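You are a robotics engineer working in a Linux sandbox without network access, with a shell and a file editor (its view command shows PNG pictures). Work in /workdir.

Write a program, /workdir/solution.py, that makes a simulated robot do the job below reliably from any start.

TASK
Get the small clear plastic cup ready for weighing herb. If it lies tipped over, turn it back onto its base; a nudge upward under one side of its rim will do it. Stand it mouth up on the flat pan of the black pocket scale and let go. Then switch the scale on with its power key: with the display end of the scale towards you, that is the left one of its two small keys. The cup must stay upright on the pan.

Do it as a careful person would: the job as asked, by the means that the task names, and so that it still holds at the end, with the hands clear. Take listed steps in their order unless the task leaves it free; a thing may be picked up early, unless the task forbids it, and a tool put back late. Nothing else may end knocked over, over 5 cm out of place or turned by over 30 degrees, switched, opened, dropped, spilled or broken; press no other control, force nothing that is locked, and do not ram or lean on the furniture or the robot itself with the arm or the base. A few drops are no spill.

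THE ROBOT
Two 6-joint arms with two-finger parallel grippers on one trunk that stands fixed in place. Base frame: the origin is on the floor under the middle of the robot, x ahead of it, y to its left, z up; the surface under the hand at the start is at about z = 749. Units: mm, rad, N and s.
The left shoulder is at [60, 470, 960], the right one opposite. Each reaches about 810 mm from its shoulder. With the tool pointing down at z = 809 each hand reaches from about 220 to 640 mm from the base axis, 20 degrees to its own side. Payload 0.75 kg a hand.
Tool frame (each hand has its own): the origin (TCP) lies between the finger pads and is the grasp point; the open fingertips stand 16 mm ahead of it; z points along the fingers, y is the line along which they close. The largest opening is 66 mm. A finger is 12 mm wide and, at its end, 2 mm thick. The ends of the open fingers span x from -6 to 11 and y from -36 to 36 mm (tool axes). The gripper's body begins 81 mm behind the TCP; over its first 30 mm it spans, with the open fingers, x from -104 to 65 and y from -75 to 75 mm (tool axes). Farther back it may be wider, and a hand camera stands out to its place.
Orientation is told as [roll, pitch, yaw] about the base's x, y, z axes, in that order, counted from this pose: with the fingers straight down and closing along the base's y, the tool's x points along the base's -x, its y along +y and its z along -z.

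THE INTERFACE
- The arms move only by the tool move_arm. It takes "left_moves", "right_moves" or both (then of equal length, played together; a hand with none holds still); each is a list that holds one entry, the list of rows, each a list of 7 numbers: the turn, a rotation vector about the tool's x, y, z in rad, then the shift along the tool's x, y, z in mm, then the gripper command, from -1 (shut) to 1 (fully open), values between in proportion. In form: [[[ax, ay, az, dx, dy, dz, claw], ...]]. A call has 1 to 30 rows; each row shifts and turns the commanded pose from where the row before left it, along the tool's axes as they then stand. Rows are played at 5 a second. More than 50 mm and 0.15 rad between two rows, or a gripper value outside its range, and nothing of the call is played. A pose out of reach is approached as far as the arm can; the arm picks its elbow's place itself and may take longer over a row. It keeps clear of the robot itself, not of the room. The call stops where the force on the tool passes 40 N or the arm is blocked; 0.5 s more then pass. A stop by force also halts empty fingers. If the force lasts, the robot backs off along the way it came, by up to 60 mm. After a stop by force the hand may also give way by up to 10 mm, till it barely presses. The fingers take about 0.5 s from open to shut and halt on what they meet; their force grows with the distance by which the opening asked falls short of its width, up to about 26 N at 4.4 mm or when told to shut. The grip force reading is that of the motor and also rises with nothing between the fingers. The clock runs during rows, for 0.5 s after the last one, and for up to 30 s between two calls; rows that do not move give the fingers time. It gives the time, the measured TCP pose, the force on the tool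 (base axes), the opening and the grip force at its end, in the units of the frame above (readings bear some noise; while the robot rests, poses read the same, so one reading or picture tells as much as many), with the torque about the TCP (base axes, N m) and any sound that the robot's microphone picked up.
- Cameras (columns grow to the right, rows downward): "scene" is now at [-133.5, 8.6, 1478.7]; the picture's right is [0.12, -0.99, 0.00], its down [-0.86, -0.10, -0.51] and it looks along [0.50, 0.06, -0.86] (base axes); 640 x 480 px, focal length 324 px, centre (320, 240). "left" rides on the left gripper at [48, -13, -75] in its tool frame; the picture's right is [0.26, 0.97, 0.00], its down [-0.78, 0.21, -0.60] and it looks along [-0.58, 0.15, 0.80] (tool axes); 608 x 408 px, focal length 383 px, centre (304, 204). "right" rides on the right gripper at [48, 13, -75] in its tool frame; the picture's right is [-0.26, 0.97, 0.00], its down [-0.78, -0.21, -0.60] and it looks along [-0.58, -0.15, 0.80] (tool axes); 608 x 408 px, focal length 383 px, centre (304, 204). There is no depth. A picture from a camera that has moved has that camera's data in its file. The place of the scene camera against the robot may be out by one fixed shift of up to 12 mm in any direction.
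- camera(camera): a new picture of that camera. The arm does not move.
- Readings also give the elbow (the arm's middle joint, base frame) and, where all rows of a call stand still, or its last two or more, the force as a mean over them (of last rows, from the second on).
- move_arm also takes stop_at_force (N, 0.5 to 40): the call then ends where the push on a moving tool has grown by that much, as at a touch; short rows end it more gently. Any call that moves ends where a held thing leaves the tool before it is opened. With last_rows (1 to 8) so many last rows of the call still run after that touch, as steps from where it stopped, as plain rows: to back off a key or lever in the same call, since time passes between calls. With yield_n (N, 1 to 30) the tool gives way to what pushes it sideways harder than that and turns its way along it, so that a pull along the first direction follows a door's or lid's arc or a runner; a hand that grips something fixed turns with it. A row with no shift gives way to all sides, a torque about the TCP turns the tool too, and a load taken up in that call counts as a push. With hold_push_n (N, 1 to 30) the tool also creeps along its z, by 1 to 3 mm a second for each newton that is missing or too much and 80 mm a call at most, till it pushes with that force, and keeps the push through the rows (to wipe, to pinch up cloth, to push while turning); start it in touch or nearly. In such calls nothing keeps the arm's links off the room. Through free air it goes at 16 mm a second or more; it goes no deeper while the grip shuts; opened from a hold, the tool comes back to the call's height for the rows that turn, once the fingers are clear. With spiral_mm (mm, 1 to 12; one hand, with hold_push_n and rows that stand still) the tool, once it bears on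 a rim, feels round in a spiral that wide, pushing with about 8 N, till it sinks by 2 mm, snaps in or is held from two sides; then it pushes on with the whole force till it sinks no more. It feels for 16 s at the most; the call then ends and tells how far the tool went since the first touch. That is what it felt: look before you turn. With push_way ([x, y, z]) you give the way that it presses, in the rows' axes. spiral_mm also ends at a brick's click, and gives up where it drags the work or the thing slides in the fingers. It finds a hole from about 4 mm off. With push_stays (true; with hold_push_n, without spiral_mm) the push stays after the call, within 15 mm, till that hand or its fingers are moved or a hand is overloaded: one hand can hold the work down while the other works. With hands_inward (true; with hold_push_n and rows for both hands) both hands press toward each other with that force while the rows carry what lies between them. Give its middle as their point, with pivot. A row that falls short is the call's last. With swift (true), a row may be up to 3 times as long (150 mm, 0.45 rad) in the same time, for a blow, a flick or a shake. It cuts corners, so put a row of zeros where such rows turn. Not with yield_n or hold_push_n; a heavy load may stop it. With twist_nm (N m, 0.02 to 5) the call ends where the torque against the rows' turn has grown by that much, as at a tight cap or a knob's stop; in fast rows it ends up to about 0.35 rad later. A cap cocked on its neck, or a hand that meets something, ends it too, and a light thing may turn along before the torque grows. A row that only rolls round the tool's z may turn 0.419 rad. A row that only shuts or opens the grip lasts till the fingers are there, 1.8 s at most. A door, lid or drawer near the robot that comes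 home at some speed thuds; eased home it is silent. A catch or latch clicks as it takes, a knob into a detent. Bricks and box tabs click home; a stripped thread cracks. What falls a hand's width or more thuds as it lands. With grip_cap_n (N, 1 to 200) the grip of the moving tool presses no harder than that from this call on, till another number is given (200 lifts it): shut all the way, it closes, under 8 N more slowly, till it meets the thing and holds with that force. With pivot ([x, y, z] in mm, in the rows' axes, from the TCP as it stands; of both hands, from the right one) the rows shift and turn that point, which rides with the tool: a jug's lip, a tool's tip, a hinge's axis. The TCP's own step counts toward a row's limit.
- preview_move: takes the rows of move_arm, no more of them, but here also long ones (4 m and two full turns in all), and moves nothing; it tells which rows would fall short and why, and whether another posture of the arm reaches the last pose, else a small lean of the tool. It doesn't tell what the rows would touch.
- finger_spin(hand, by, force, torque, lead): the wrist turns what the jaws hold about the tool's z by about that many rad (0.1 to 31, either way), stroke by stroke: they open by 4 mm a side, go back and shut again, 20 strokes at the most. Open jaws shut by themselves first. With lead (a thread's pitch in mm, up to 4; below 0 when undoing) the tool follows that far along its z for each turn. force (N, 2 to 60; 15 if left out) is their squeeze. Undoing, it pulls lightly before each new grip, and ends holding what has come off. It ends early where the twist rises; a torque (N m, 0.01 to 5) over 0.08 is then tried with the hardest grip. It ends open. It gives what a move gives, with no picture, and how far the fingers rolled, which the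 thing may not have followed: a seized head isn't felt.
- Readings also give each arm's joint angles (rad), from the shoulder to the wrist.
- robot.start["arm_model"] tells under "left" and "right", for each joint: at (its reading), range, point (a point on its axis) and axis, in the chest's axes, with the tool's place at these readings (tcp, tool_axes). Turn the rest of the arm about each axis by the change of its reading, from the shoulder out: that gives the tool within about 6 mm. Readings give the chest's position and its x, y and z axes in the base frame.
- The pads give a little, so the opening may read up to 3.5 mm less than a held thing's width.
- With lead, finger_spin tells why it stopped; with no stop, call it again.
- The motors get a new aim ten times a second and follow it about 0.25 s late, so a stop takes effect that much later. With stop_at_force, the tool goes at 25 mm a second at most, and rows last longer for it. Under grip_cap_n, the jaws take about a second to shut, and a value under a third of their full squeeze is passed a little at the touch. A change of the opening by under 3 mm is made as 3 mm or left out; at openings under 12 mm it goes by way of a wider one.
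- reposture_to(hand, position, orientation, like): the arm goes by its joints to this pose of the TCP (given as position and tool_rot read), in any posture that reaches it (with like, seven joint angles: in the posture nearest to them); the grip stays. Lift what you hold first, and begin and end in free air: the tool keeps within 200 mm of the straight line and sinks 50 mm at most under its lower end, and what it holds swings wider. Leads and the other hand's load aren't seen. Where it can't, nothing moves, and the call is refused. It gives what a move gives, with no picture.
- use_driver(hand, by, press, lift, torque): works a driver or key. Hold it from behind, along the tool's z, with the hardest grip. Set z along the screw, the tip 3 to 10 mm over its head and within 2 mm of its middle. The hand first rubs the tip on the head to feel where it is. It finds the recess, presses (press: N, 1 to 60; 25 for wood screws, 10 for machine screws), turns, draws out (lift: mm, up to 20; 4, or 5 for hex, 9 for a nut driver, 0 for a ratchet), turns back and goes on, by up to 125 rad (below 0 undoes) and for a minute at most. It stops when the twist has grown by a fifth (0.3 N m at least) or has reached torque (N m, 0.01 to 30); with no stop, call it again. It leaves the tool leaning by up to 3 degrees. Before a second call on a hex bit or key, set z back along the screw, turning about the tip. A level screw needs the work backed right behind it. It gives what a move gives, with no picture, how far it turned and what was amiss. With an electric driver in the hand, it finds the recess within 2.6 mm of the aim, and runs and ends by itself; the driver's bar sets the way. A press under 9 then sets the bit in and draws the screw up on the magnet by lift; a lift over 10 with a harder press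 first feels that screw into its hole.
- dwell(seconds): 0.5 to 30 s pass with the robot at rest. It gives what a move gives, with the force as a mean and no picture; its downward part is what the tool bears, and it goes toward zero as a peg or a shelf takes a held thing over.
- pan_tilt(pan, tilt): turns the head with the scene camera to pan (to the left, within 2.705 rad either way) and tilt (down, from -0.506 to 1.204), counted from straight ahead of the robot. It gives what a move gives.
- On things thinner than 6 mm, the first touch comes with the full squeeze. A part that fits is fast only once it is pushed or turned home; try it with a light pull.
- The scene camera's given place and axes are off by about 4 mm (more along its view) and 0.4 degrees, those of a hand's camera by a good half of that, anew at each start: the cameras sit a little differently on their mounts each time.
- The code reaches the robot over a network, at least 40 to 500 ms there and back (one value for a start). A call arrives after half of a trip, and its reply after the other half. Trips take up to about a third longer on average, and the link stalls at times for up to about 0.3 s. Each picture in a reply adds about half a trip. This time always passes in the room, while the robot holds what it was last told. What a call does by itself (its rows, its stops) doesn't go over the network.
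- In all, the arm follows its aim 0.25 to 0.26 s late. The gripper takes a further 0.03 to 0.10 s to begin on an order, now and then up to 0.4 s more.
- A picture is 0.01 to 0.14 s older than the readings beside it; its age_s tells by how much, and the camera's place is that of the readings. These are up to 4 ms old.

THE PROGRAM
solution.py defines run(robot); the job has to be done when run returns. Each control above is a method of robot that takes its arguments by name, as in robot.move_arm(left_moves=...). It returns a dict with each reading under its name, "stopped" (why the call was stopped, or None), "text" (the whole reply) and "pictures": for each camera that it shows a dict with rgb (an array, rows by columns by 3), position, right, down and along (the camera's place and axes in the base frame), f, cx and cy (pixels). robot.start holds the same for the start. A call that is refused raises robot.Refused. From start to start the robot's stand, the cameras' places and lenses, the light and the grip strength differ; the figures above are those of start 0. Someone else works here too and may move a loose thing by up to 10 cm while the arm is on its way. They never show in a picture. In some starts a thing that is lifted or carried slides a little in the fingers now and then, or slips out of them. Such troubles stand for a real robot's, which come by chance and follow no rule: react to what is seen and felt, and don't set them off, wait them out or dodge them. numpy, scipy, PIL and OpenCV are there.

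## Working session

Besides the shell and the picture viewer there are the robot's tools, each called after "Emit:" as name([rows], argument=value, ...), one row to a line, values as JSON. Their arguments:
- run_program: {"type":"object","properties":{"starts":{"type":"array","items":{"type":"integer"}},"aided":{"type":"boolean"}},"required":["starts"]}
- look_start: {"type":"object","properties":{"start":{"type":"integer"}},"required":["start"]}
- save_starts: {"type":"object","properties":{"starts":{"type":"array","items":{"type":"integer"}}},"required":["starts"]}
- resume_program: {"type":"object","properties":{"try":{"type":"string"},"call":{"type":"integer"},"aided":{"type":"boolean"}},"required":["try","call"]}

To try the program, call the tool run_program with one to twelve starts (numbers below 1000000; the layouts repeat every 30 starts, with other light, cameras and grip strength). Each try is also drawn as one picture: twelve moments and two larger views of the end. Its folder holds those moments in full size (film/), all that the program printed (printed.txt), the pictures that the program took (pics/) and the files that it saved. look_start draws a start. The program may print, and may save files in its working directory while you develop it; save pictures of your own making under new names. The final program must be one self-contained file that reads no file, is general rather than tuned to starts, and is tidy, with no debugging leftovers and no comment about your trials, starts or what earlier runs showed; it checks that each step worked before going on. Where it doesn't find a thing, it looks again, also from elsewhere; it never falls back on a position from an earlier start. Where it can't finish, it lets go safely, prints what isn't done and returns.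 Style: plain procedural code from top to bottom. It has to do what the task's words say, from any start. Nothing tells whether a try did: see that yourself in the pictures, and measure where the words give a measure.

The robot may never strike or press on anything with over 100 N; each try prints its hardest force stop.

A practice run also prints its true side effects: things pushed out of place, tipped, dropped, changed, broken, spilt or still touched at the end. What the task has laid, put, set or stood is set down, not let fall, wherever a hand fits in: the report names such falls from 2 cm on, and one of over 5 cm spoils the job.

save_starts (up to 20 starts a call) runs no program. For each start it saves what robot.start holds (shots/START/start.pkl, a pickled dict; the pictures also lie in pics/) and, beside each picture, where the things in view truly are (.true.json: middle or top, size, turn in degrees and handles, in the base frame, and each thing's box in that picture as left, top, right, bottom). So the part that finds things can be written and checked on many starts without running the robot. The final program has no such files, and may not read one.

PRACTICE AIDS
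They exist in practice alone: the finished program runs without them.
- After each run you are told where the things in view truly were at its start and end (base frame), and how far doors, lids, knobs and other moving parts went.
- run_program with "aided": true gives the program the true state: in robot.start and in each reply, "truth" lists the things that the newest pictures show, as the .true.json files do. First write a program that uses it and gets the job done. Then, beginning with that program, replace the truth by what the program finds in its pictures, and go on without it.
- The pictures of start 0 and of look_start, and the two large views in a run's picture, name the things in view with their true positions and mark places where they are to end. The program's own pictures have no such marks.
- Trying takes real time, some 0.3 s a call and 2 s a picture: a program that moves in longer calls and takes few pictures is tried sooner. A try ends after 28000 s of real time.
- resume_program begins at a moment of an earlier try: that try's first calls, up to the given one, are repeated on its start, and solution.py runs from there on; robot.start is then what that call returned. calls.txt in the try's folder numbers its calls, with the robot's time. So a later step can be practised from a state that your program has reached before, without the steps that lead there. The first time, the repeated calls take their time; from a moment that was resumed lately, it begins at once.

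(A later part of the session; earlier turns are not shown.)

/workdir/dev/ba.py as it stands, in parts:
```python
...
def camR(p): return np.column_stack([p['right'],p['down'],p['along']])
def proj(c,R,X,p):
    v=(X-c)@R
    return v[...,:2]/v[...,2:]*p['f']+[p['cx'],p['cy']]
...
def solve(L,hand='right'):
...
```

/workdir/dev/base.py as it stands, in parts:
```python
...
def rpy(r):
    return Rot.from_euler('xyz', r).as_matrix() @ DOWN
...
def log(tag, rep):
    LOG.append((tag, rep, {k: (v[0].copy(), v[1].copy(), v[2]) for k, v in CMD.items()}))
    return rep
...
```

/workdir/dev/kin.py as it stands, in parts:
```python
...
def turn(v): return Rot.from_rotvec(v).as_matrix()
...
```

View /tmp/a.png

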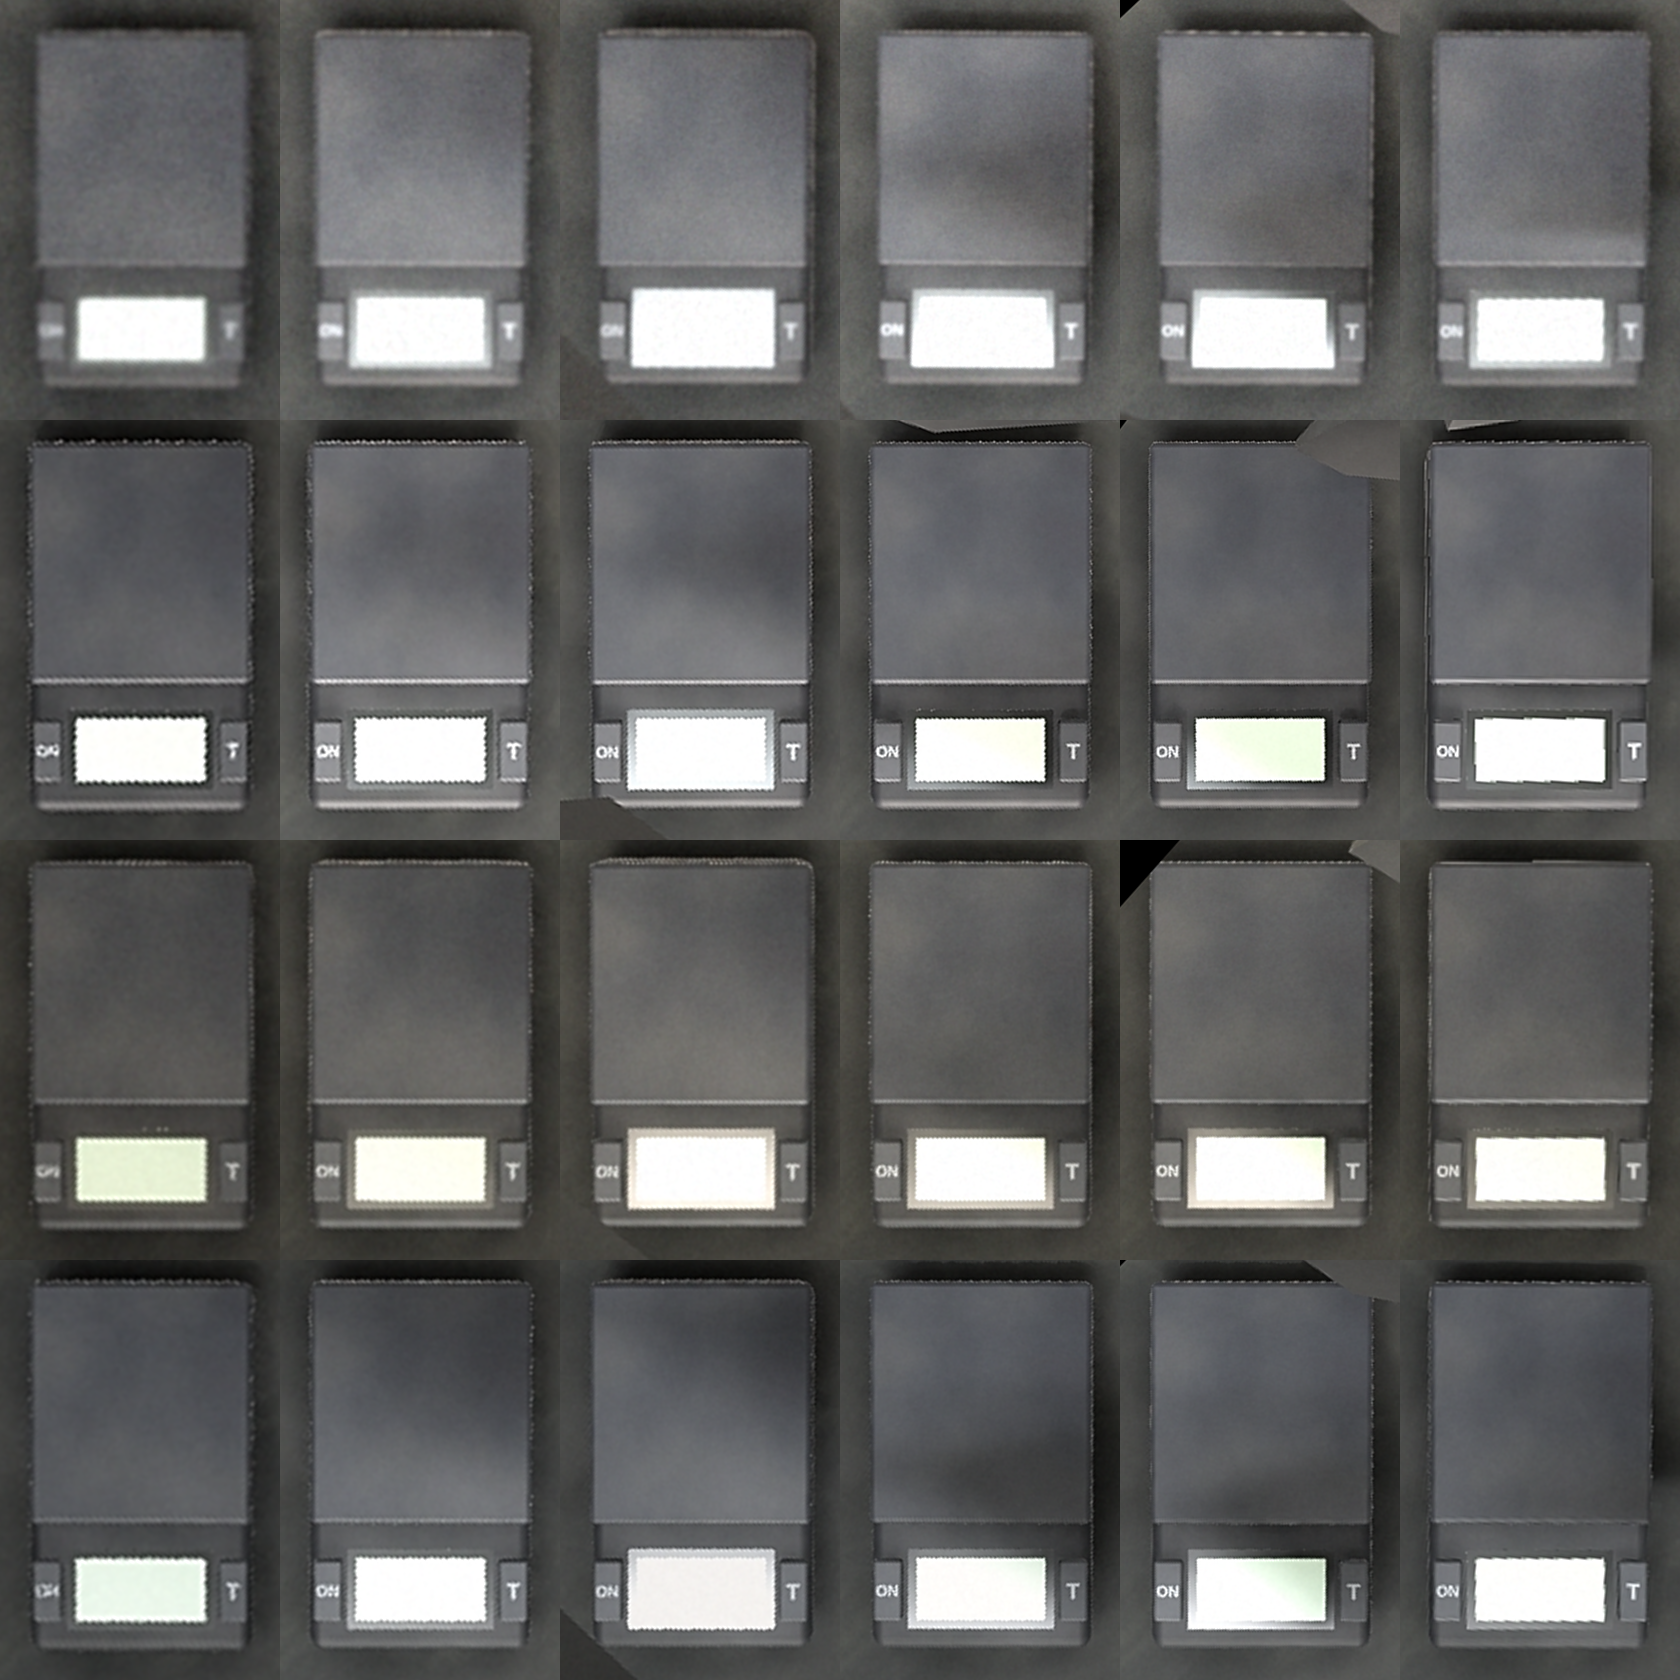

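```bash
cd /workdir; cat > /tmp/f.py <<'E'
import sys;sys.path.insert(0,'dev')
from ba import *
np.set_printoptions(precision=2)
L=pickle.load(open('runs/005_start4/log.pkl','rb'))
print([l[1]['text'][:300] for l in pickle.load(open('runs/003_start0/log.pkl','rb')) if l[0]=='g'])
S=L[0][1];data=[]
for hi,hand in enumerate(('right','left')):
  p=S['pictures'][hand];t=np.array(S[hand+'_position']);T=rpy(S[hand+'_tool_rot'])
  c0,R0=T.T@(p['position']-t),T.T@camR(p);print(hand,c0,R0.T.round(4).tolist())
  V=[]
  for tag,rep,c in L:
    if hand+'_position' in rep:last=rep
    if tag.startswith('pic_'+hand):V.append((last[hand+'_gripper_width'],rep['pictures'][hand]))
  data.append((c0,R0,V[:4]))
def pts(m,s,w):
    A,A2,B,B2=np.array([m[0],m[1],m[8]]),np.array([m[2],m[3],-30]),np.array([m[4],m[5],m[8]]),np.array([m[6],m[7],-30])
    A0=np.array([m[9],m[5],m[8]]);out=[]
    for a,b,lo,hi in ((A,A2,.05,.75),(B,B2,.05,1),(A0,B,.25,.8)):
        P=a+(b-a)*np.linspace(lo,hi,14)[:,None];out.append((P+[0,w/2,0])*[1,s,1])
    return out
def cam(x,hi):return data[hi][0]+x[10+6*hi:13+6*hi],data[hi][1]@turn(x[13+6*hi:16+6*hi]/57.3)
x=np.r_[9.2,0,18.3,20.5,-1.5,0,-18.5,4.2,16,8.5,np.zeros(12)]
for rng in (16,8,4,3):
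    obs=[]
    for hi in range(2):
        for w,p in data[hi][2][:3]:
            g=p['rgb'].astype('f4').mean(2)
            for s in (-1,1):
                for k,P in enumerate(pts(x,s,w)):
                    if k==2 and (w<40 or rng>8):continue
                    u=proj(*cam(x,hi),P,p);t=u[-1]-u[0];n=np.array([t[1],-t[0]])/np.linalg.norm(t);o=np.arange(-rng,rng+.1,.25)
                    Q=(u[:,None]+o[None,:,None]*n-.5).astype('f4');v=cv2.remap(g,Q[...,0],Q[...,1],cv2.INTER_LINEAR,borderMode=cv2.BORDER_REPLICATE)
                    W=np.abs(np.gradient(v,axis=1));ok=(np.ptp(v,axis=1)>80)&(u[:,0]>10)&(u[:,0]<598)&(u[:,1]<398);W=np.maximum(W-.4*W.max(1,keepdims=True),0)
                    obs.append((hi,w,p,s,k,ok,n,u@n+(W*o).sum(1)/(W.sum(1)+1e-9)))
    def res(x):return np.concatenate([(proj(*cam(x,hi),pts(x,s,w)[k],p)@n-d)[ok] for hi,w,p,s,k,ok,n,d in obs]+[x[10:]/np.tile([2,2,2,.25,.25,.25],2),[(x[8]-16)*10,(x[9]-x[0])*3]])
    r=least_squares(res,x,loss='soft_l1',f_scale=.5);x=r.x;print(x,np.median(np.abs(r.fun)))
E
python3 /tmp/f.py
```

```text
['time_s: 22.1\nleft_position: [331.3, 299.9, 994.9]\nleft_tool_rot: [0.004, 0.017, -0.002]\nleft_ft_force: [11.3, -8.4, 1.9]\nleft_ft_torque: [0.25, 0.2, 0.02]\nleft_gripper_width: 65.9\nleft_grip_force: 0.1\nleft_joint angles: [0.555, -0.093, 0.0, 1.897, 0.007, 1.354, 0.552]\nleft_elbow: [86.9, 453.2, 1263.']
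right [ 47.46  13.03 -76.11] [[-0.2562, 0.9665, 0.0002], [-0.7742, -0.2051, -0.5987], [-0.5786, -0.1535, 0.801]]
left [ 47.64 -12.38 -74.31] [[0.2573, 0.9663, 0.0006], [-0.7742, 0.2067, -0.5983], [-0.5782, 0.1535, 0.8014]]
[  6.4    2.36  16.1   22.09  -3.65  -0.12 -20.15   4.61  16.     6.4   -2.32   0.83   0.71  -0.35  -0.03  -0.13   2.32  -3.19  -1.     0.1    0.18  -0.  ] 0.1936338662448467
[  5.96   1.75  15.55  21.75  -3.97   0.01 -19.8    4.43  16.     5.97  -2.57   0.72  -0.55  -0.31   0.05  -0.09   2.57  -3.28  -2.92   0.11   0.06   0.03] 0.1746832034895931
[  5.96   1.82  15.62  21.65  -3.92  -0.01 -19.78   4.42  16.     5.96  -2.56   0.71  -0.45  -0.33   0.06  -0.11   2.56  -3.24  -2.85   0.12   0.05   0.04] 0.18394420975020154
[  5.96   1.82  15.63  21.65  -3.89  -0.02 -19.73   4.39  16.     5.96  -2.56   0.73  -0.42  -0.33   0.05  -0.1    2.56  -3.25  -2.82   0.11   0.06   0.04] 0.18542058062406852
```

```bash
cd /workdir; cat > /tmp/g.py <<'E'
import sys;sys.path.insert(0,'dev')
from ba import *
np.set_printoptions(precision=2)
print([l[1]['text'][-300:] for l in pickle.load(open('runs/003_start0/log.pkl','rb')) if l[0]=='g'])
E=np.array([[(6,1.8,16),(15.6,21.6,-30)],[(-3.9,0,16),(-19.7,4.4,-30)],[(6,0,16),(-3.9,0,16)]],float)
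def fit(p,c0,R0,w):
    g=cv2.GaussianBlur(np.log(p['rgb'].astype('f4').mean(2)+15),(0,0),1.2)
    gx,gy=cv2.Sobel(g,-1,1,0)/8,cv2.Sobel(g,-1,0,1)/8
    P=[];N=[]
    for s in (-1,1):
        for (a,b),n in zip(E,(40,40,8)):
            X=(a+(b-a)*np.linspace(.03,.97,n)[:,None]+[0,w/2,0])*[1,s,1];u=proj(c0,R0,X,p);t=u[-1]-u[0]
            P.append(X);N+=[np.array([t[1],-t[0]])/np.linalg.norm(t)]*n
    P=np.vstack(P);N=np.array(N);best=np.zeros(3)
    for step,k in ((.6,11),(.15,5)):
        G=best+step*np.stack(np.meshgrid(*[np.arange(-k,k+1)]*3),-1).reshape(-1,3)
        u=(proj(c0,R0,P[None]-G[:,None],p)-.5).astype('f4')
        s=np.tanh(np.abs(cv2.remap(gx,u,None,1)*N[:,0]+cv2.remap(gy,u,None,1)*N[:,1])/.04).mean(1)
        best=G[s.argmax()]
    return best,s.max()
for hand in ('right','left'):
    M=[];O=[]
    for i in range(30):
        S=pickle.load(open(f'shots/{i}/start.pkl','rb'));p=S['pictures'][hand];t=np.array(S[hand+'_position']);T=rpy(S[hand+'_tool_rot'])
        c0,R0=T.T@(p['position']-t),T.T@camR(p);b,s=fit(p,c0,R0,S[hand+'_gripper_width']);M.append(c0);O.append(b)
        if i<6:print(hand,i,c0,R0[:,2].round(3),b,round(s,2))
    M=np.array(M);O=np.array(O);print(M.mean(0),M.std(0),'off',O.mean(0),np.median(O,0),O.std(0),'sum',(M+O).std(0))
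E
python3 /tmp/g.py
```

```text
[" reach, approached as far as the arm can: row 4 (row 4: the arm is stretched; short by 24.0 mm and 0.0 rad)\nright joints allow a turn about the tool's z of: [1.92, -4.014]\nchest position: [0.1, 0.2, 960.1]\nchest axes: [[1.0, 0.0, 0.0], [0.0, 1.0, 0.0], [0.0, 0.0, 1.0]]\nhead pan, tilt: [0.117, 1.038]"]
right 0 [ 47.41  12.53 -76.2 ] [-0.58 -0.15  0.8 ] [-3.15 -0.9   1.95] 0.74
right 1 [ 47.54  12.91 -76.69] [-0.58 -0.15  0.8 ] [1.65 1.05 0.  ] 0.82
right 2 [ 47.81  12.01 -76.48] [-0.58 -0.15  0.8 ] [-1.5  -0.3  -1.05] 0.88
right 3 [ 47.44  12.56 -76.86] [-0.58 -0.15  0.8 ] [-4.5  -0.75  2.55] 0.73
right 4 [ 47.46  13.03 -76.11] [-0.58 -0.15  0.8 ] [-2.85  0.75 -1.05] 0.83
right 5 [ 47.88  12.91 -76.48] [-0.58 -0.15  0.8 ] [-0.9  -0.75 -1.2 ] 0.69
[ 47.71  12.63 -76.43] [0.26 0.28 0.26] off [-2.34 -0.28  1.06] [-2.78 -0.68  1.35] [2.33 1.37 2.28] sum [2.29 1.3  2.24]
left 0 [ 47.72 -12.86 -74.1 ] [-0.58  0.15  0.8 ] [-6.75 -0.3  -0.9 ] 0.79
left 1 [ 47.79 -12.43 -74.08] [-0.58  0.15  0.8 ] [-4.2  -1.2   1.05] 0.77
left 2 [ 47.72 -12.93 -74.35] [-0.58  0.15  0.8 ] [-0.45 -0.9  -5.4 ] 0.81
left 3 [ 47.19 -12.65 -74.2 ] [-0.58  0.15  0.8 ] [-2.1   1.95  1.2 ] 0.67
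left 4 [ 47.64 -12.38 -74.31] [-0.58  0.15  0.8 ] [ 2.85 -3.3  -3.6 ] 0.85
left 5 [ 48.09 -12.58 -74.16] [-0.58  0.15  0.8 ] [-2.55  1.35 -5.25] 0.71
[ 47.7  -12.69 -74.34] [0.28 0.27 0.2 ] off [-2.97 -0.2  -0.99] [-2.47 -0.07 -0.75] [2.25 1.49 2.8 ] sum [2.24 1.46 2.77]
```

```bash
cd /workdir; cat > /tmp/g.py <<'E'
import sys;sys.path.insert(0,'dev')
from ba import *
np.set_printoptions(precision=3)
M=[];RR=[]
for st in range(4):
    for tag,rep,p,c,R,_,_ in pickle.load(open(f'runs/004_start{st}/ba.pkl','rb')):
        t=np.array(rep['right_position']);T=rpy(rep['right_tool_rot']);M.append(T.T@(p['position']-t));RR.append(T.T@camR(p))
print(np.median(M,0),np.std(M,0),np.median(RR,0).T.round(4).tolist())
E
python3 /tmp/g.py
cat > dev/p1_arm.py <<'E'
"""Stand the weighing cup on the pocket scale and switch the scale on.

The arms' readings are some degrees and millimetres off, so every contact is
aimed from a hand-camera picture taken close to it, and checked with another.
Units are mm, rad and s; places are in the robot's base frame.
"""
import cv2
import numpy as np
from scipy.optimize import least_squares
from scipy.spatial.transform import Rotation

UP = np.array([0.0, 0.0, 1.0])
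TOOL_DOWN = np.diag([-1.0, 1.0, -1.0])
TABLE_Z = 749.0
JOINTS = [0, 1, 3, 4, 5, 6]
FULL_OPENING = 66.0

# How far each joint trails its command when it moves down / up; refined as the arm moves.
JOINT_LAG = 1e-3 * np.array([[-3, -31, -3, -1, -10, -4], [3, 9, 13, 4, -4, 3]])


class Unfinished(Exception):
    """The job cannot be carried on; the message says what is left."""


# ---------------------------------------------------------------- geometry

def turn(vector):
    return Rotation.from_rotvec(vector).as_matrix()


def turn_of(matrix):
    return Rotation.from_matrix(matrix).as_rotvec()


def length(vector):
    return float(np.linalg.norm(vector))


def level(heading):
    """Horizontal unit vector."""
    return np.array([np.cos(heading), np.sin(heading), 0.0])


def heading_of(vector):
    return float(np.arctan2(vector[1], vector[0]))


def attitude(heading, tilt):
    """Tool axes with the fingers tilted from the vertical towards a heading, camera on top."""
    z = np.sin(tilt) * level(heading) - np.cos(tilt) * UP
    x = np.cos(tilt) * level(heading) + np.sin(tilt) * UP
    return np.column_stack([x, np.cross(z, x), z])


# ---------------------------------------------------------------- arm

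def make_arm(robot, name):
    start = robot.start
    model = start["arm_model"][name]
    chest, axes = np.array(start["chest position"]), np.array(start["chest axes"])
    joint_axes = np.array(model["axis"])[JOINTS] @ axes
    arm = {
        "name": name,
        "side": 1.0 if name == "left" else -1.0,
        "at": np.array(model["at"])[JOINTS],
        "range": np.array(model["range"])[JOINTS],
        "points": np.array(model["point"])[JOINTS] @ axes + chest,
        "axes": joint_axes / np.linalg.norm(joint_axes, axis=1, keepdims=True),
        "tcp": np.array(model["tcp"]) @ axes + chest,
        "tool": turn(turn_of((np.array(model["tool_axes"]) @ axes).T)),
        "lag": JOINT_LAG.copy(),
        "way": np.full(6, -1),
        "claw": 1.0,
        "skew": np.eye(3),
        "mount": np.zeros(3),
    }
    take_reading(arm, start)
    arm["aim"] = (arm["p"], arm["read_R"])
    return arm


def forward(arm, q):
    """TCP place, tool axes and Jacobian at the joint angles q."""
    R, shift, axes, points = np.eye(3), np.zeros(3), [], []
    for axis, point, angle in zip(arm["axes"], arm["points"], q - arm["at"]):
        axes.append(R @ axis)
        points.append(R @ point + shift)
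        step = cv2.Rodrigues(axis * angle)[0]
        shift = shift + R @ (point - step @ point)
        R = R @ step
    p = R @ arm["tcp"] + shift
    return p, R @ arm["tool"], np.hstack([np.cross(axes, p - np.array(points)), axes]).T


def inverse(arm, p, R, seed):
    """Joint angles near the seed that put the tool at a pose as read, or None."""
    q = np.array(seed, float)
    weight = np.repeat([1.0, 200.0], 3)
    for _ in range(40):
        here, axes, jacobian = forward(arm, q)
        error = weight * np.r_[p - here, turn_of(R @ axes.T)]
        if length(error) < 0.02:
            return q
        jacobian = weight[:, None] * jacobian
        step = np.linalg.solve(jacobian.T @ jacobian + 9.0 * np.eye(6), jacobian.T @ error)
        q += step * min(1.0, 0.35 / np.abs(step).max())
    return None


def posture(arm, p, R, seed=None):
    """Joint angles for a true tool pose, elbow up and clear of all limits, or None."""
    if seed is None:
        out = p - arm["points"][0]
        seed = np.array([-arm["side"] * heading_of(out), 0.7, 1.2, 0.0, 0.9, 0.0])
        seed[5] = arm["side"] * turn_of(forward(arm, seed)[1].T @ R)[2]
    q = inverse(arm, p, arm["skew"].T @ R, seed)
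    if q is None:
        return None
    q[5] = (q[5] + np.pi) % (2 * np.pi) - np.pi
    inside = np.all(q > arm["range"][:, 0] + 0.13) and np.all(q < arm["range"][:, 1] - 0.13)
    return q if inside and q[2] > 0.40 and q[4] > 0.2 and abs(q[3]) < 1.7 else None


def take_reading(arm, reply):
    name = arm["name"]
    arm["p"] = np.array(reply[name + "_position"], float)
    arm["read_R"] = Rotation.from_euler("xyz", reply[name + "_tool_rot"]).as_matrix() @ TOOL_DOWN
    arm["width"] = reply[name + "_gripper_width"]
    coarse = np.array(reply[name + "_joint angles"])[JOINTS]
    fine = inverse(arm, arm["p"], arm["read_R"], coarse)
    arm["q"] = coarse if fine is None else fine


def true_axes(arm):
    return arm["skew"] @ arm["read_R"]


def lag_of(arm):
    known = arm["lag"][np.maximum(arm["way"], 0), np.arange(6)]
    return np.where(arm["way"] < 0, arm["lag"].mean(axis=0), known)


def play(robot, arm, aims, rest=1, **options):
    """Send the arm through these commanded joint angles; False if it was stopped."""
    rows = []
    p, R = arm["aim"]
    for q in aims:
        goal, goal_R, _ = forward(arm, q)
        spin = turn_of(R.T @ goal_R)
        parts = int(max(length(goal - p) / 48.0, length(spin) / 0.14)) + 1
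        shift = (goal - p) / parts
        for _ in range(parts):
            rows.append([*(spin / parts), *(R.T @ shift), arm["claw"]])
            p, R = p + shift, R @ turn(spin / parts)
    rows += [[0.0] * 6 + [arm["claw"]]] * rest
    arm["aim"] = (p, R)
    for first in range(0, len(rows), 30):
        batch = [[float(value) for value in row] for row in rows[first:first + 30]]
        reply = robot.move_arm(**{arm["name"] + "_moves": [batch]}, **options)
        take_reading(arm, reply)
        arm["said"] = reply["text"]
        if reply["stopped"] or "short by" in reply["text"]:
            arm["aim"] = (arm["p"], arm["read_R"])
            return False
    return True


def glide(robot, arm, postures, pace, learn=True):
    """Move through postures at pace mm a row, leading each joint by its friction lag."""
    aims, q = [], arm["q"]
    for goal in postures:
        (p0, R0, _), (p1, R1, jacobian) = forward(arm, q), forward(arm, goal)
        change = goal - q
        driven = np.abs(change) * np.maximum(np.linalg.norm(jacobian[:3], axis=0), 100.0) > 0.4
        arm["way"] = np.where(driven, (change > 0).astype(int), arm["way"])
        count = int(max(length(p1 - p0) / pace, length(turn_of(R0.T @ R1)) / 0.12)) + 1
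        aims += [q + change * k / count + lag_of(arm) for k in range(1, count + 1)]
        q = goal
    if not play(robot, arm, aims):
        return False
    if learn:
        seen = np.clip(aims[-1] - arm["q"], JOINT_LAG[0] - 0.03, JOINT_LAG[1] + 0.03)
        for joint in np.flatnonzero(driven):
            arm["lag"][arm["way"][joint], joint] += 0.7 * (seen[joint] - lag_of(arm)[joint])
    return True


def go(robot, arm, p, R, pace=30.0, within=4.0):
    """Bring the tool to a pose, correcting until its reading is within that many mm."""
    goal = posture(arm, p, R)
    if goal is None:
        return False
    for _ in range(5):
        if not glide(robot, arm, [goal], pace):
            return False
        if length(arm["p"] - p) < within:
            break
    return length(arm["p"] - p) < within + 4.0


def set_jaws(robot, arm, opening, **options):
    arm["claw"] = 2.0 * opening / FULL_OPENING - 1.0
    return play(robot, arm, [], rest=5, **options)

E
cat > dev/p2_see.py <<'E'

# ---------------------------------------------------------------- pictures

def look(robot, arm):
    """A hand-camera picture with the tool's reading."""
    return hand_view(arm, robot.camera(camera=arm["name"])["pictures"][arm["name"]])


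def hand_view(arm, picture):
    view = make_view(picture)
    nominal = CAMERA_AXES * [[-arm["side"], 1, 1], [1, -arm["side"], -arm["side"]], [-arm["side"], 1, 1]]
    view["mount_axes"] = turn(turn_of(nominal))
    view["mount_place"] = CAMERA_PLACE * [1, -arm["side"], 1]
    view["read_R"] = view["axes"] @ view["mount_axes"].T
    view["p"] = view["eye"] - view["read_R"] @ view["mount_place"]
    view["width"] = arm["width"]
    view = corrected(view, arm["skew"], arm["mount"])
    view["free"] = finger_mask(view)
    return view


def make_view(picture):
    rgb = np.asarray(picture["rgb"])[..., :3].astype(np.float32)
    return {
        "rgb": rgb,
        "grey": rgb.mean(axis=2),
        "eye": np.array(picture["position"], float),
        "axes": np.column_stack([picture["right"], picture["down"], picture["along"]]),
        "f": picture["f"],
        "centre": np.array([picture["cx"], picture["cy"]]) - 0.5,
        "free": np.ones(rgb.shape[:2], np.float32),
    }


def corrected(view, skew, mount):
    """The view with the camera where it truly is, given the wrist's skew and the mount's shift."""
    R = skew @ view["read_R"]
    return dict(view, R=R, eye=view["p"] + R @ (view["mount_place"] + mount), axes=R @ view["mount_axes"])


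def project(view, points):
    local = (points - view["eye"]) @ view["axes"]
    return view["f"] * local[..., :2] / np.maximum(local[..., 2:], 1.0) + view["centre"]


def on_level(view, pixels, z):
    """Where the rays through these pixels meet the height z."""
    flat = (np.asarray(pixels, float) - view["centre"]) / view["f"]
    rays = np.concatenate([flat, np.ones_like(flat[..., :1])], axis=-1) @ view["axes"].T
    return view["eye"] + rays * (z - view["eye"][2]) / np.minimum(rays[..., 2:], -0.05)


def sample(image, pixels):
    grid = np.asarray(pixels, np.float32)
    table = grid.reshape(-1, grid.shape[-2], 2)
    return cv2.remap(image, table, None, cv2.INTER_LINEAR).reshape(grid.shape[:-1] + image.shape[2:])


def blurred(image, sigma):
    return cv2.GaussianBlur(image, (0, 0), sigma)


def finger_points(shape, width, side):
    return (shape + [0.0, width / 2, 0.0]) * [1.0, side, 1.0]


def finger_mask(view):
    """1 where the picture shows the room, 0 on the fingers and at its border."""
    free = np.zeros(view["grey"].shape, np.uint8)
    free[1:-1, 1:-1] = 1
    for side in (-1, 1):
        for part in (FINGER_WEDGE, FINGER_ROOT):
            pixels = project(view, view["p"] + finger_points(part, view["width"], side) @ view["R"].T)
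            cv2.fillConvexPoly(free, cv2.convexHull(pixels.round().astype(np.int32)), 0)
    return cv2.erode(free, np.ones((7, 7), np.uint8)).astype(np.float32)


# ---------------------------------------------------------------- calibration

def fit_mount(arm, views):
    """Find the camera's shift on its mount from the edges of the open fingers."""
    first = corrected(views[0], np.eye(3), np.zeros(3))
    points, normals = [], []
    for side in (-1, 1):
        for edge, count in zip(FINGER_EDGES, (40, 40, 8)):
            ends = first["p"] + finger_points(edge, first["width"], side) @ first["R"].T
            run = np.diff(project(first, ends), axis=0)[0]
            points += list(ends[0] + np.outer(np.linspace(0.03, 0.97, count), ends[1] - ends[0]))
            normals += [np.array([run[1], -run[0]]) / length(run)] * count
    points, normals = np.array(points), np.array(normals)
    logs = [blurred(np.log(view["grey"] + 15.0), 1.2) for view in views]
    slopes = [np.dstack(np.gradient(log)[::-1]) for log in logs]
    best = np.zeros(3)
    for step, reach in ((0.7, 11), (0.15, 5)):
        grid = np.stack(np.meshgrid(*[np.arange(-reach, reach + 1)] * 3), axis=-1)
        shifts = best + step * grid.reshape(-1, 3)
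        pixels = project(first, points - (shifts @ first["R"].T)[:, None])
        score = sum(np.tanh(np.abs((sample(slope, pixels) * normals).sum(axis=2)) / 0.04).mean(axis=1)
                    for slope in slopes)
        best = shifts[score.argmax()]
    arm["mount"] = best


def worktop_texture(view, ground):
    """The worktop's marbling at the ground points, and where nothing covers it."""
    grey = blurred(view["grey"], 1.2)
    pixels = project(view, ground)
    usual = np.median(grey[view["free"] > 0])
    bare = sample(view["free"] * (grey < 1.6 * usual), pixels) > 0.99
    bare = cv2.erode(bare.astype(np.uint8), np.ones((9, 9), np.uint8)).astype(np.float32)
    log = np.log(sample(grey, pixels) + 10.0)
    return (log - blurred(log * bare, 7) / (blurred(bare, 7) + 1e-6)) * bare, bare


def worktop_matches(one, two):
    """Pixels of two views that show the same spots of the worktop."""
    middle = np.mean([on_level(view, view["centre"], TABLE_Z) for view in (one, two)], axis=0)
    steps = np.arange(-200.0, 200.0, 0.8)
    ground = middle + np.stack(np.meshgrid(steps, steps, [0.0]), axis=-1)[:, :, 0]
    (first, bare_one), (second, bare_two) = worktop_texture(one, ground), worktop_texture(two, ground)
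    half, search, pairs = 16, 22, []
    edge = half + search
    for row in range(edge, len(steps) - edge, 16):
        for col in range(edge, len(steps) - edge, 16):
            patch = np.s_[row - half:row + half + 1, col - half:col + half + 1]
            if bare_one[patch].min() < 1 or bare_two[patch].min() < 1:
                continue
            around = second[row - edge:row + edge + 1, col - edge:col + edge + 1]
            fit = cv2.matchTemplate(around, first[patch], cv2.TM_CCOEFF_NORMED)
            _, top, _, (x, y) = cv2.minMaxLoc(fit)
            if top < 0.7 or min(x, y) == 0 or max(x, y) == 2 * search:
                continue
            peak = [at + 0.5 * (a - b) / (a + b - 2 * top - 1e-9) - search for at, a, b in
                    ((x, fit[y, x - 1], fit[y, x + 1]), (y, fit[y - 1, x], fit[y + 1, x]))]
            spot = ground[row, col]
            pairs.append([project(one, spot), project(two, spot + 0.8 * np.array([*peak, 0.0]))])
    return np.array(pairs).reshape(-1, 2, 2)


def fit_skew(arm, views):
    """Find how the hand is truly turned from the way the worktop moves between views."""
    for _ in range(2):
        views = [corrected(view, arm["skew"], arm["mount"]) for view in views]
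        links = [(k - 1, k, worktop_matches(views[k - 1], views[k])) for k in range(len(views))]

        def misfit(x):
            slips = x[4:].reshape(-1, 3)
            moved = [corrected(dict(view, p=view["p"] + slip), turn(x[:3]), arm["mount"])
                     for view, slip in zip(views, slips)]
            gaps = [(on_level(moved[a], pairs[:, 0], x[3]) - on_level(moved[b], pairs[:, 1], x[3]))[:, :2]
                    for a, b, pairs in links]
            return np.concatenate([3.0 * gap.ravel() for gap in gaps] + [x[4:], x[:3] / 0.1, [(x[3] - TABLE_Z) / 10]])

        x = np.r_[turn_of(arm["skew"]), TABLE_Z, np.zeros(3 * len(views))]
        for scale in (6.0, 1.0):
            fit = least_squares(misfit, x, loss="cauchy", f_scale=scale, x_scale="jac")
            x = fit.x
        agreeing = np.sum(np.abs(fit.fun[:-len(x)]) < 1.5) // 2
        if agreeing < 20 or length(x[:3]) > 0.2:
            return False
        arm["skew"] = turn(x[:3])
    arm["table"] = x[3]
    return agreeing, len(fit.fun[:-len(x)]) // 2

E
cat > dev/p0_const.py <<'E'
CAMERA_PLACE = np.array([48.0, 12.7, -75.3])
CAMERA_AXES = np.array([[-0.2562, -0.7745, -0.5784], [0.9666, -0.2053, -0.1533], [0.0, -0.5984, 0.8012]])
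FINGER_EDGES = np.array([[(8.6, 1.8, 16), (18.2, 21.6, -30)], [(-1.3, 0, 16), (-17.1, 4.4, -30)], [(8.6, 0, 16), (-1.3, 0, 16)]])
FINGER_WEDGE = np.array([(8.6, 0, 16), (8.6, 1.8, 16), (-1.3, 0, 16), (-1.3, 1.8, 16), (19.5, 4.5, -36), (19.5, 24.2, -36), (-26, 6.5, -56), (-26, 28, -56)])
FINGER_ROOT = np.array([(19.5, 4.5, -36), (19.5, 27, -36), (25, 5, -45), (25, 28, -45), (25, 6, -62), (25, 28, -62), (-10, 6, -62), (-10, 28, -62)])
E
cat > /tmp/t.py <<'E'
import pickle,sys,time,types
exec(open('dev/p1_arm.py').read()+open('dev/p0_const.py').read()+open('dev/p2_see.py').read())
np.set_printoptions(suppress=True,precision=2,linewidth=200)
for st in range(4):
    L=pickle.load(open(f'runs/004_start{st}/log.pkl','rb'));B=pickle.load(open(f'runs/004_start{st}/ba.pkl','rb'))
    arm=make_arm(types.SimpleNamespace(start=L[0][1]),'right')
    V=[hand_view(arm,b[2]) for b in B];t=time.time()
    fit_mount(arm,V[:3]);print(st,'mount',arm['mount'],end=' ');fit_mount(arm,V[3:6]);print(arm['mount'],end=' ');fit_mount(arm,[hand_view(arm,L[0][1]['pictures']['right'])]);print(arm['mount'],time.time()-t)
    for ids in ((0,1,2),(0,1,3),(1,2,3),(2,3,4),(3,4,5)):
        arm['skew']=np.eye(3);t=time.time()
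        r=fit_skew(arm,[hand_view(arm,B[i][2]) for i in ids]);print('  ',ids,r,np.degrees(turn_of(arm['skew'])),arm.get('table'),round(time.time()-t,1))
for h in ('right','left'):
    arm=make_arm(types.SimpleNamespace(start=L[0][1]),h)
    for p,a in (((400,0,850),(75,35)),((400,0,850),(-75,35)),((400,0,850),(20,35)),((400,0,850),(-20,35)),((463,90,780),(70,35)),((363,60,780),(90,35)),((463,60,780),(90,35))):
        print(h,p,a,posture(arm,np.array(p,float),attitude(*np.radians(a))))
L=pickle.load(open('runs/005_start4/log.pkl','rb'));ims=[]
for h in ('right','left'):
    arm=make_arm(types.SimpleNamespace(start=L[0][1]),h);fit_mount(arm,[hand_view(arm,L[0][1]['pictures'][h])]);n=0
    for tag,rep,c in L:
        if h+'_position' in rep:take_reading(arm,rep)
        if tag.startswith('pic_'+h) and n<4:
            n+=1;v=hand_view(arm,rep['pictures'][h]);im=v['rgb'].copy();im[...,0]=np.where(v['free']>0,im[...,0],255);ims.append(cv2.resize(im,None,fx=.6,fy=.6))
cv2.imwrite('/tmp/a.png',np.vstack([np.hstack(ims[:4]),np.hstack(ims[4:])])[...,::-1].astype('u1'))
E
python3 /tmp/t.py
```

```text
[ 48.476  12.727 -76.345] [0.324 0.284 0.219] [[-0.2556, 0.9668, -0.0002], [-0.7762, -0.2051, -0.5963], [-0.5766, -0.1521, 0.8028]]
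0 mount [-1.   -1.1   0.75] [-1.1  -1.1   1.35] [-1.1  -1.1   0.95] 0.7791717052459717
   (0, 1, 2) (np.int64(252), 252) [ 0.14 -0.06  0.12] 1008.9738217916157 0.4
   (0, 1, 3) (np.int64(330), 330) [ 0.12 -0.04 -0.06] 1008.8825756763423 0.4
   (1, 2, 3) (np.int64(170), 170) [ 0.11 -0.03  0.03] 959.5500257977419 0.4
   (2, 3, 4) (np.int64(127), 127) [ 0.06  0.05 -0.16] 944.5954349376116 0.3
   (3, 4, 5) (np.int64(145), 145) [ 0.07  0.   -0.03] 923.4918587646617 0.3
1 mount [ 3.8   1.4  -0.75] [ 3.8   1.25 -0.75] [ 3.9   1.25 -1.35] 0.728621244430542
   (0, 1, 2) (np.int64(300), 300) [-0.03 -0.08 -0.44] 1013.8238233106379 0.3
   (0, 1, 3) (np.int64(403), 403) [-0.01 -0.07 -0.01] 1016.057074707012 0.4
   (1, 2, 3) (np.int64(210), 210) [ 0.   -0.09  0.05] 962.8850190343077 0.4
   (2, 3, 4) (np.int64(130), 130) [-0.23 -0.01 -0.18] 942.3646997303971 0.4
   (3, 4, 5) (np.int64(125), 125) [ 0.   -0.03 -0.05] 925.5465954569632 0.3
2 mount [ 1.4  -0.7  -2.65] [ 1.4 -0.7 -2.5] [ 1.1  -0.85 -2.05] 0.7429749965667725
   (0, 1, 2) (np.int64(302), 302) [ 0.11 -0.02  0.33] 998.4101930534433 0.4
   (0, 1, 3) (np.int64(353), 353) [0.08 0.02 0.21] 998.2945889057372 0.4
   (1, 2, 3) (np.int64(222), 222) [0.17 0.02 0.03] 963.5336968389436 0.4
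   (2, 3, 4) (np.int64(145), 145) [ 0.15  0.08 -0.15] 950.3305526107769 0.3
   (3, 4, 5) (np.int64(152), 152) [ 0.09 -0.02 -0.  ] 927.5678134901492 0.3
3 mount [-2.4  -0.7   1.45] [-2.4  -0.7   1.45] [-2.4 -0.7  1.3] 0.7346746921539307
   (0, 1, 2) (np.int64(299), 299) [ 0.07 -0.06 -0.56] 1008.2785135646924 0.4
   (0, 1, 3) (np.int64(359), 359) [ 0.05 -0.04 -0.03] 1010.6765233901498 0.4
   (1, 2, 3) (np.int64(201), 201) [ 0.14 -0.03  0.05] 957.2490456793803 0.4
   (2, 3, 4) (np.int64(120), 120) [ 0.06  0.06 -0.16] 941.9022717144255 0.3
   (3, 4, 5) (np.int64(118), 118) [ 0.08 -0.02 -0.07] 921.26811116633 0.3
right (400, 0, 850) (75, 35) [0.86 0.61 1.52 0.54 0.51 2.29]
right (400, 0, 850) (-75, 35) None
right (400, 0, 850) (20, 35) [ 1.08  0.65  1.44 -0.65  0.68 -1.97]
right (400, 0, 850) (-20, 35) [ 1.14  0.9   0.96 -0.64  1.29 -1.47]
right (463, 90, 780) (70, 35) None
right (363, 60, 780) (90, 35) [0.94 0.86 1.31 0.68 0.57 2.  ]
right (463, 60, 780) (90, 35) None
left (400, 0, 850) (75, 35) None
left (400, 0, 850) (-75, 35) [0.86 0.61 1.52 0.54 0.51 2.29]
left (400, 0, 850) (20, 35) [ 1.14  0.9   0.96 -0.64  1.29 -1.46]
left (400, 0, 850) (-20, 35) [ 1.08  0.65  1.44 -0.66  0.68 -1.97]
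left (463, 90, 780) (70, 35) None
left (363, 60, 780) (90, 35) None
left (463, 60, 780) (90, 35) None
```

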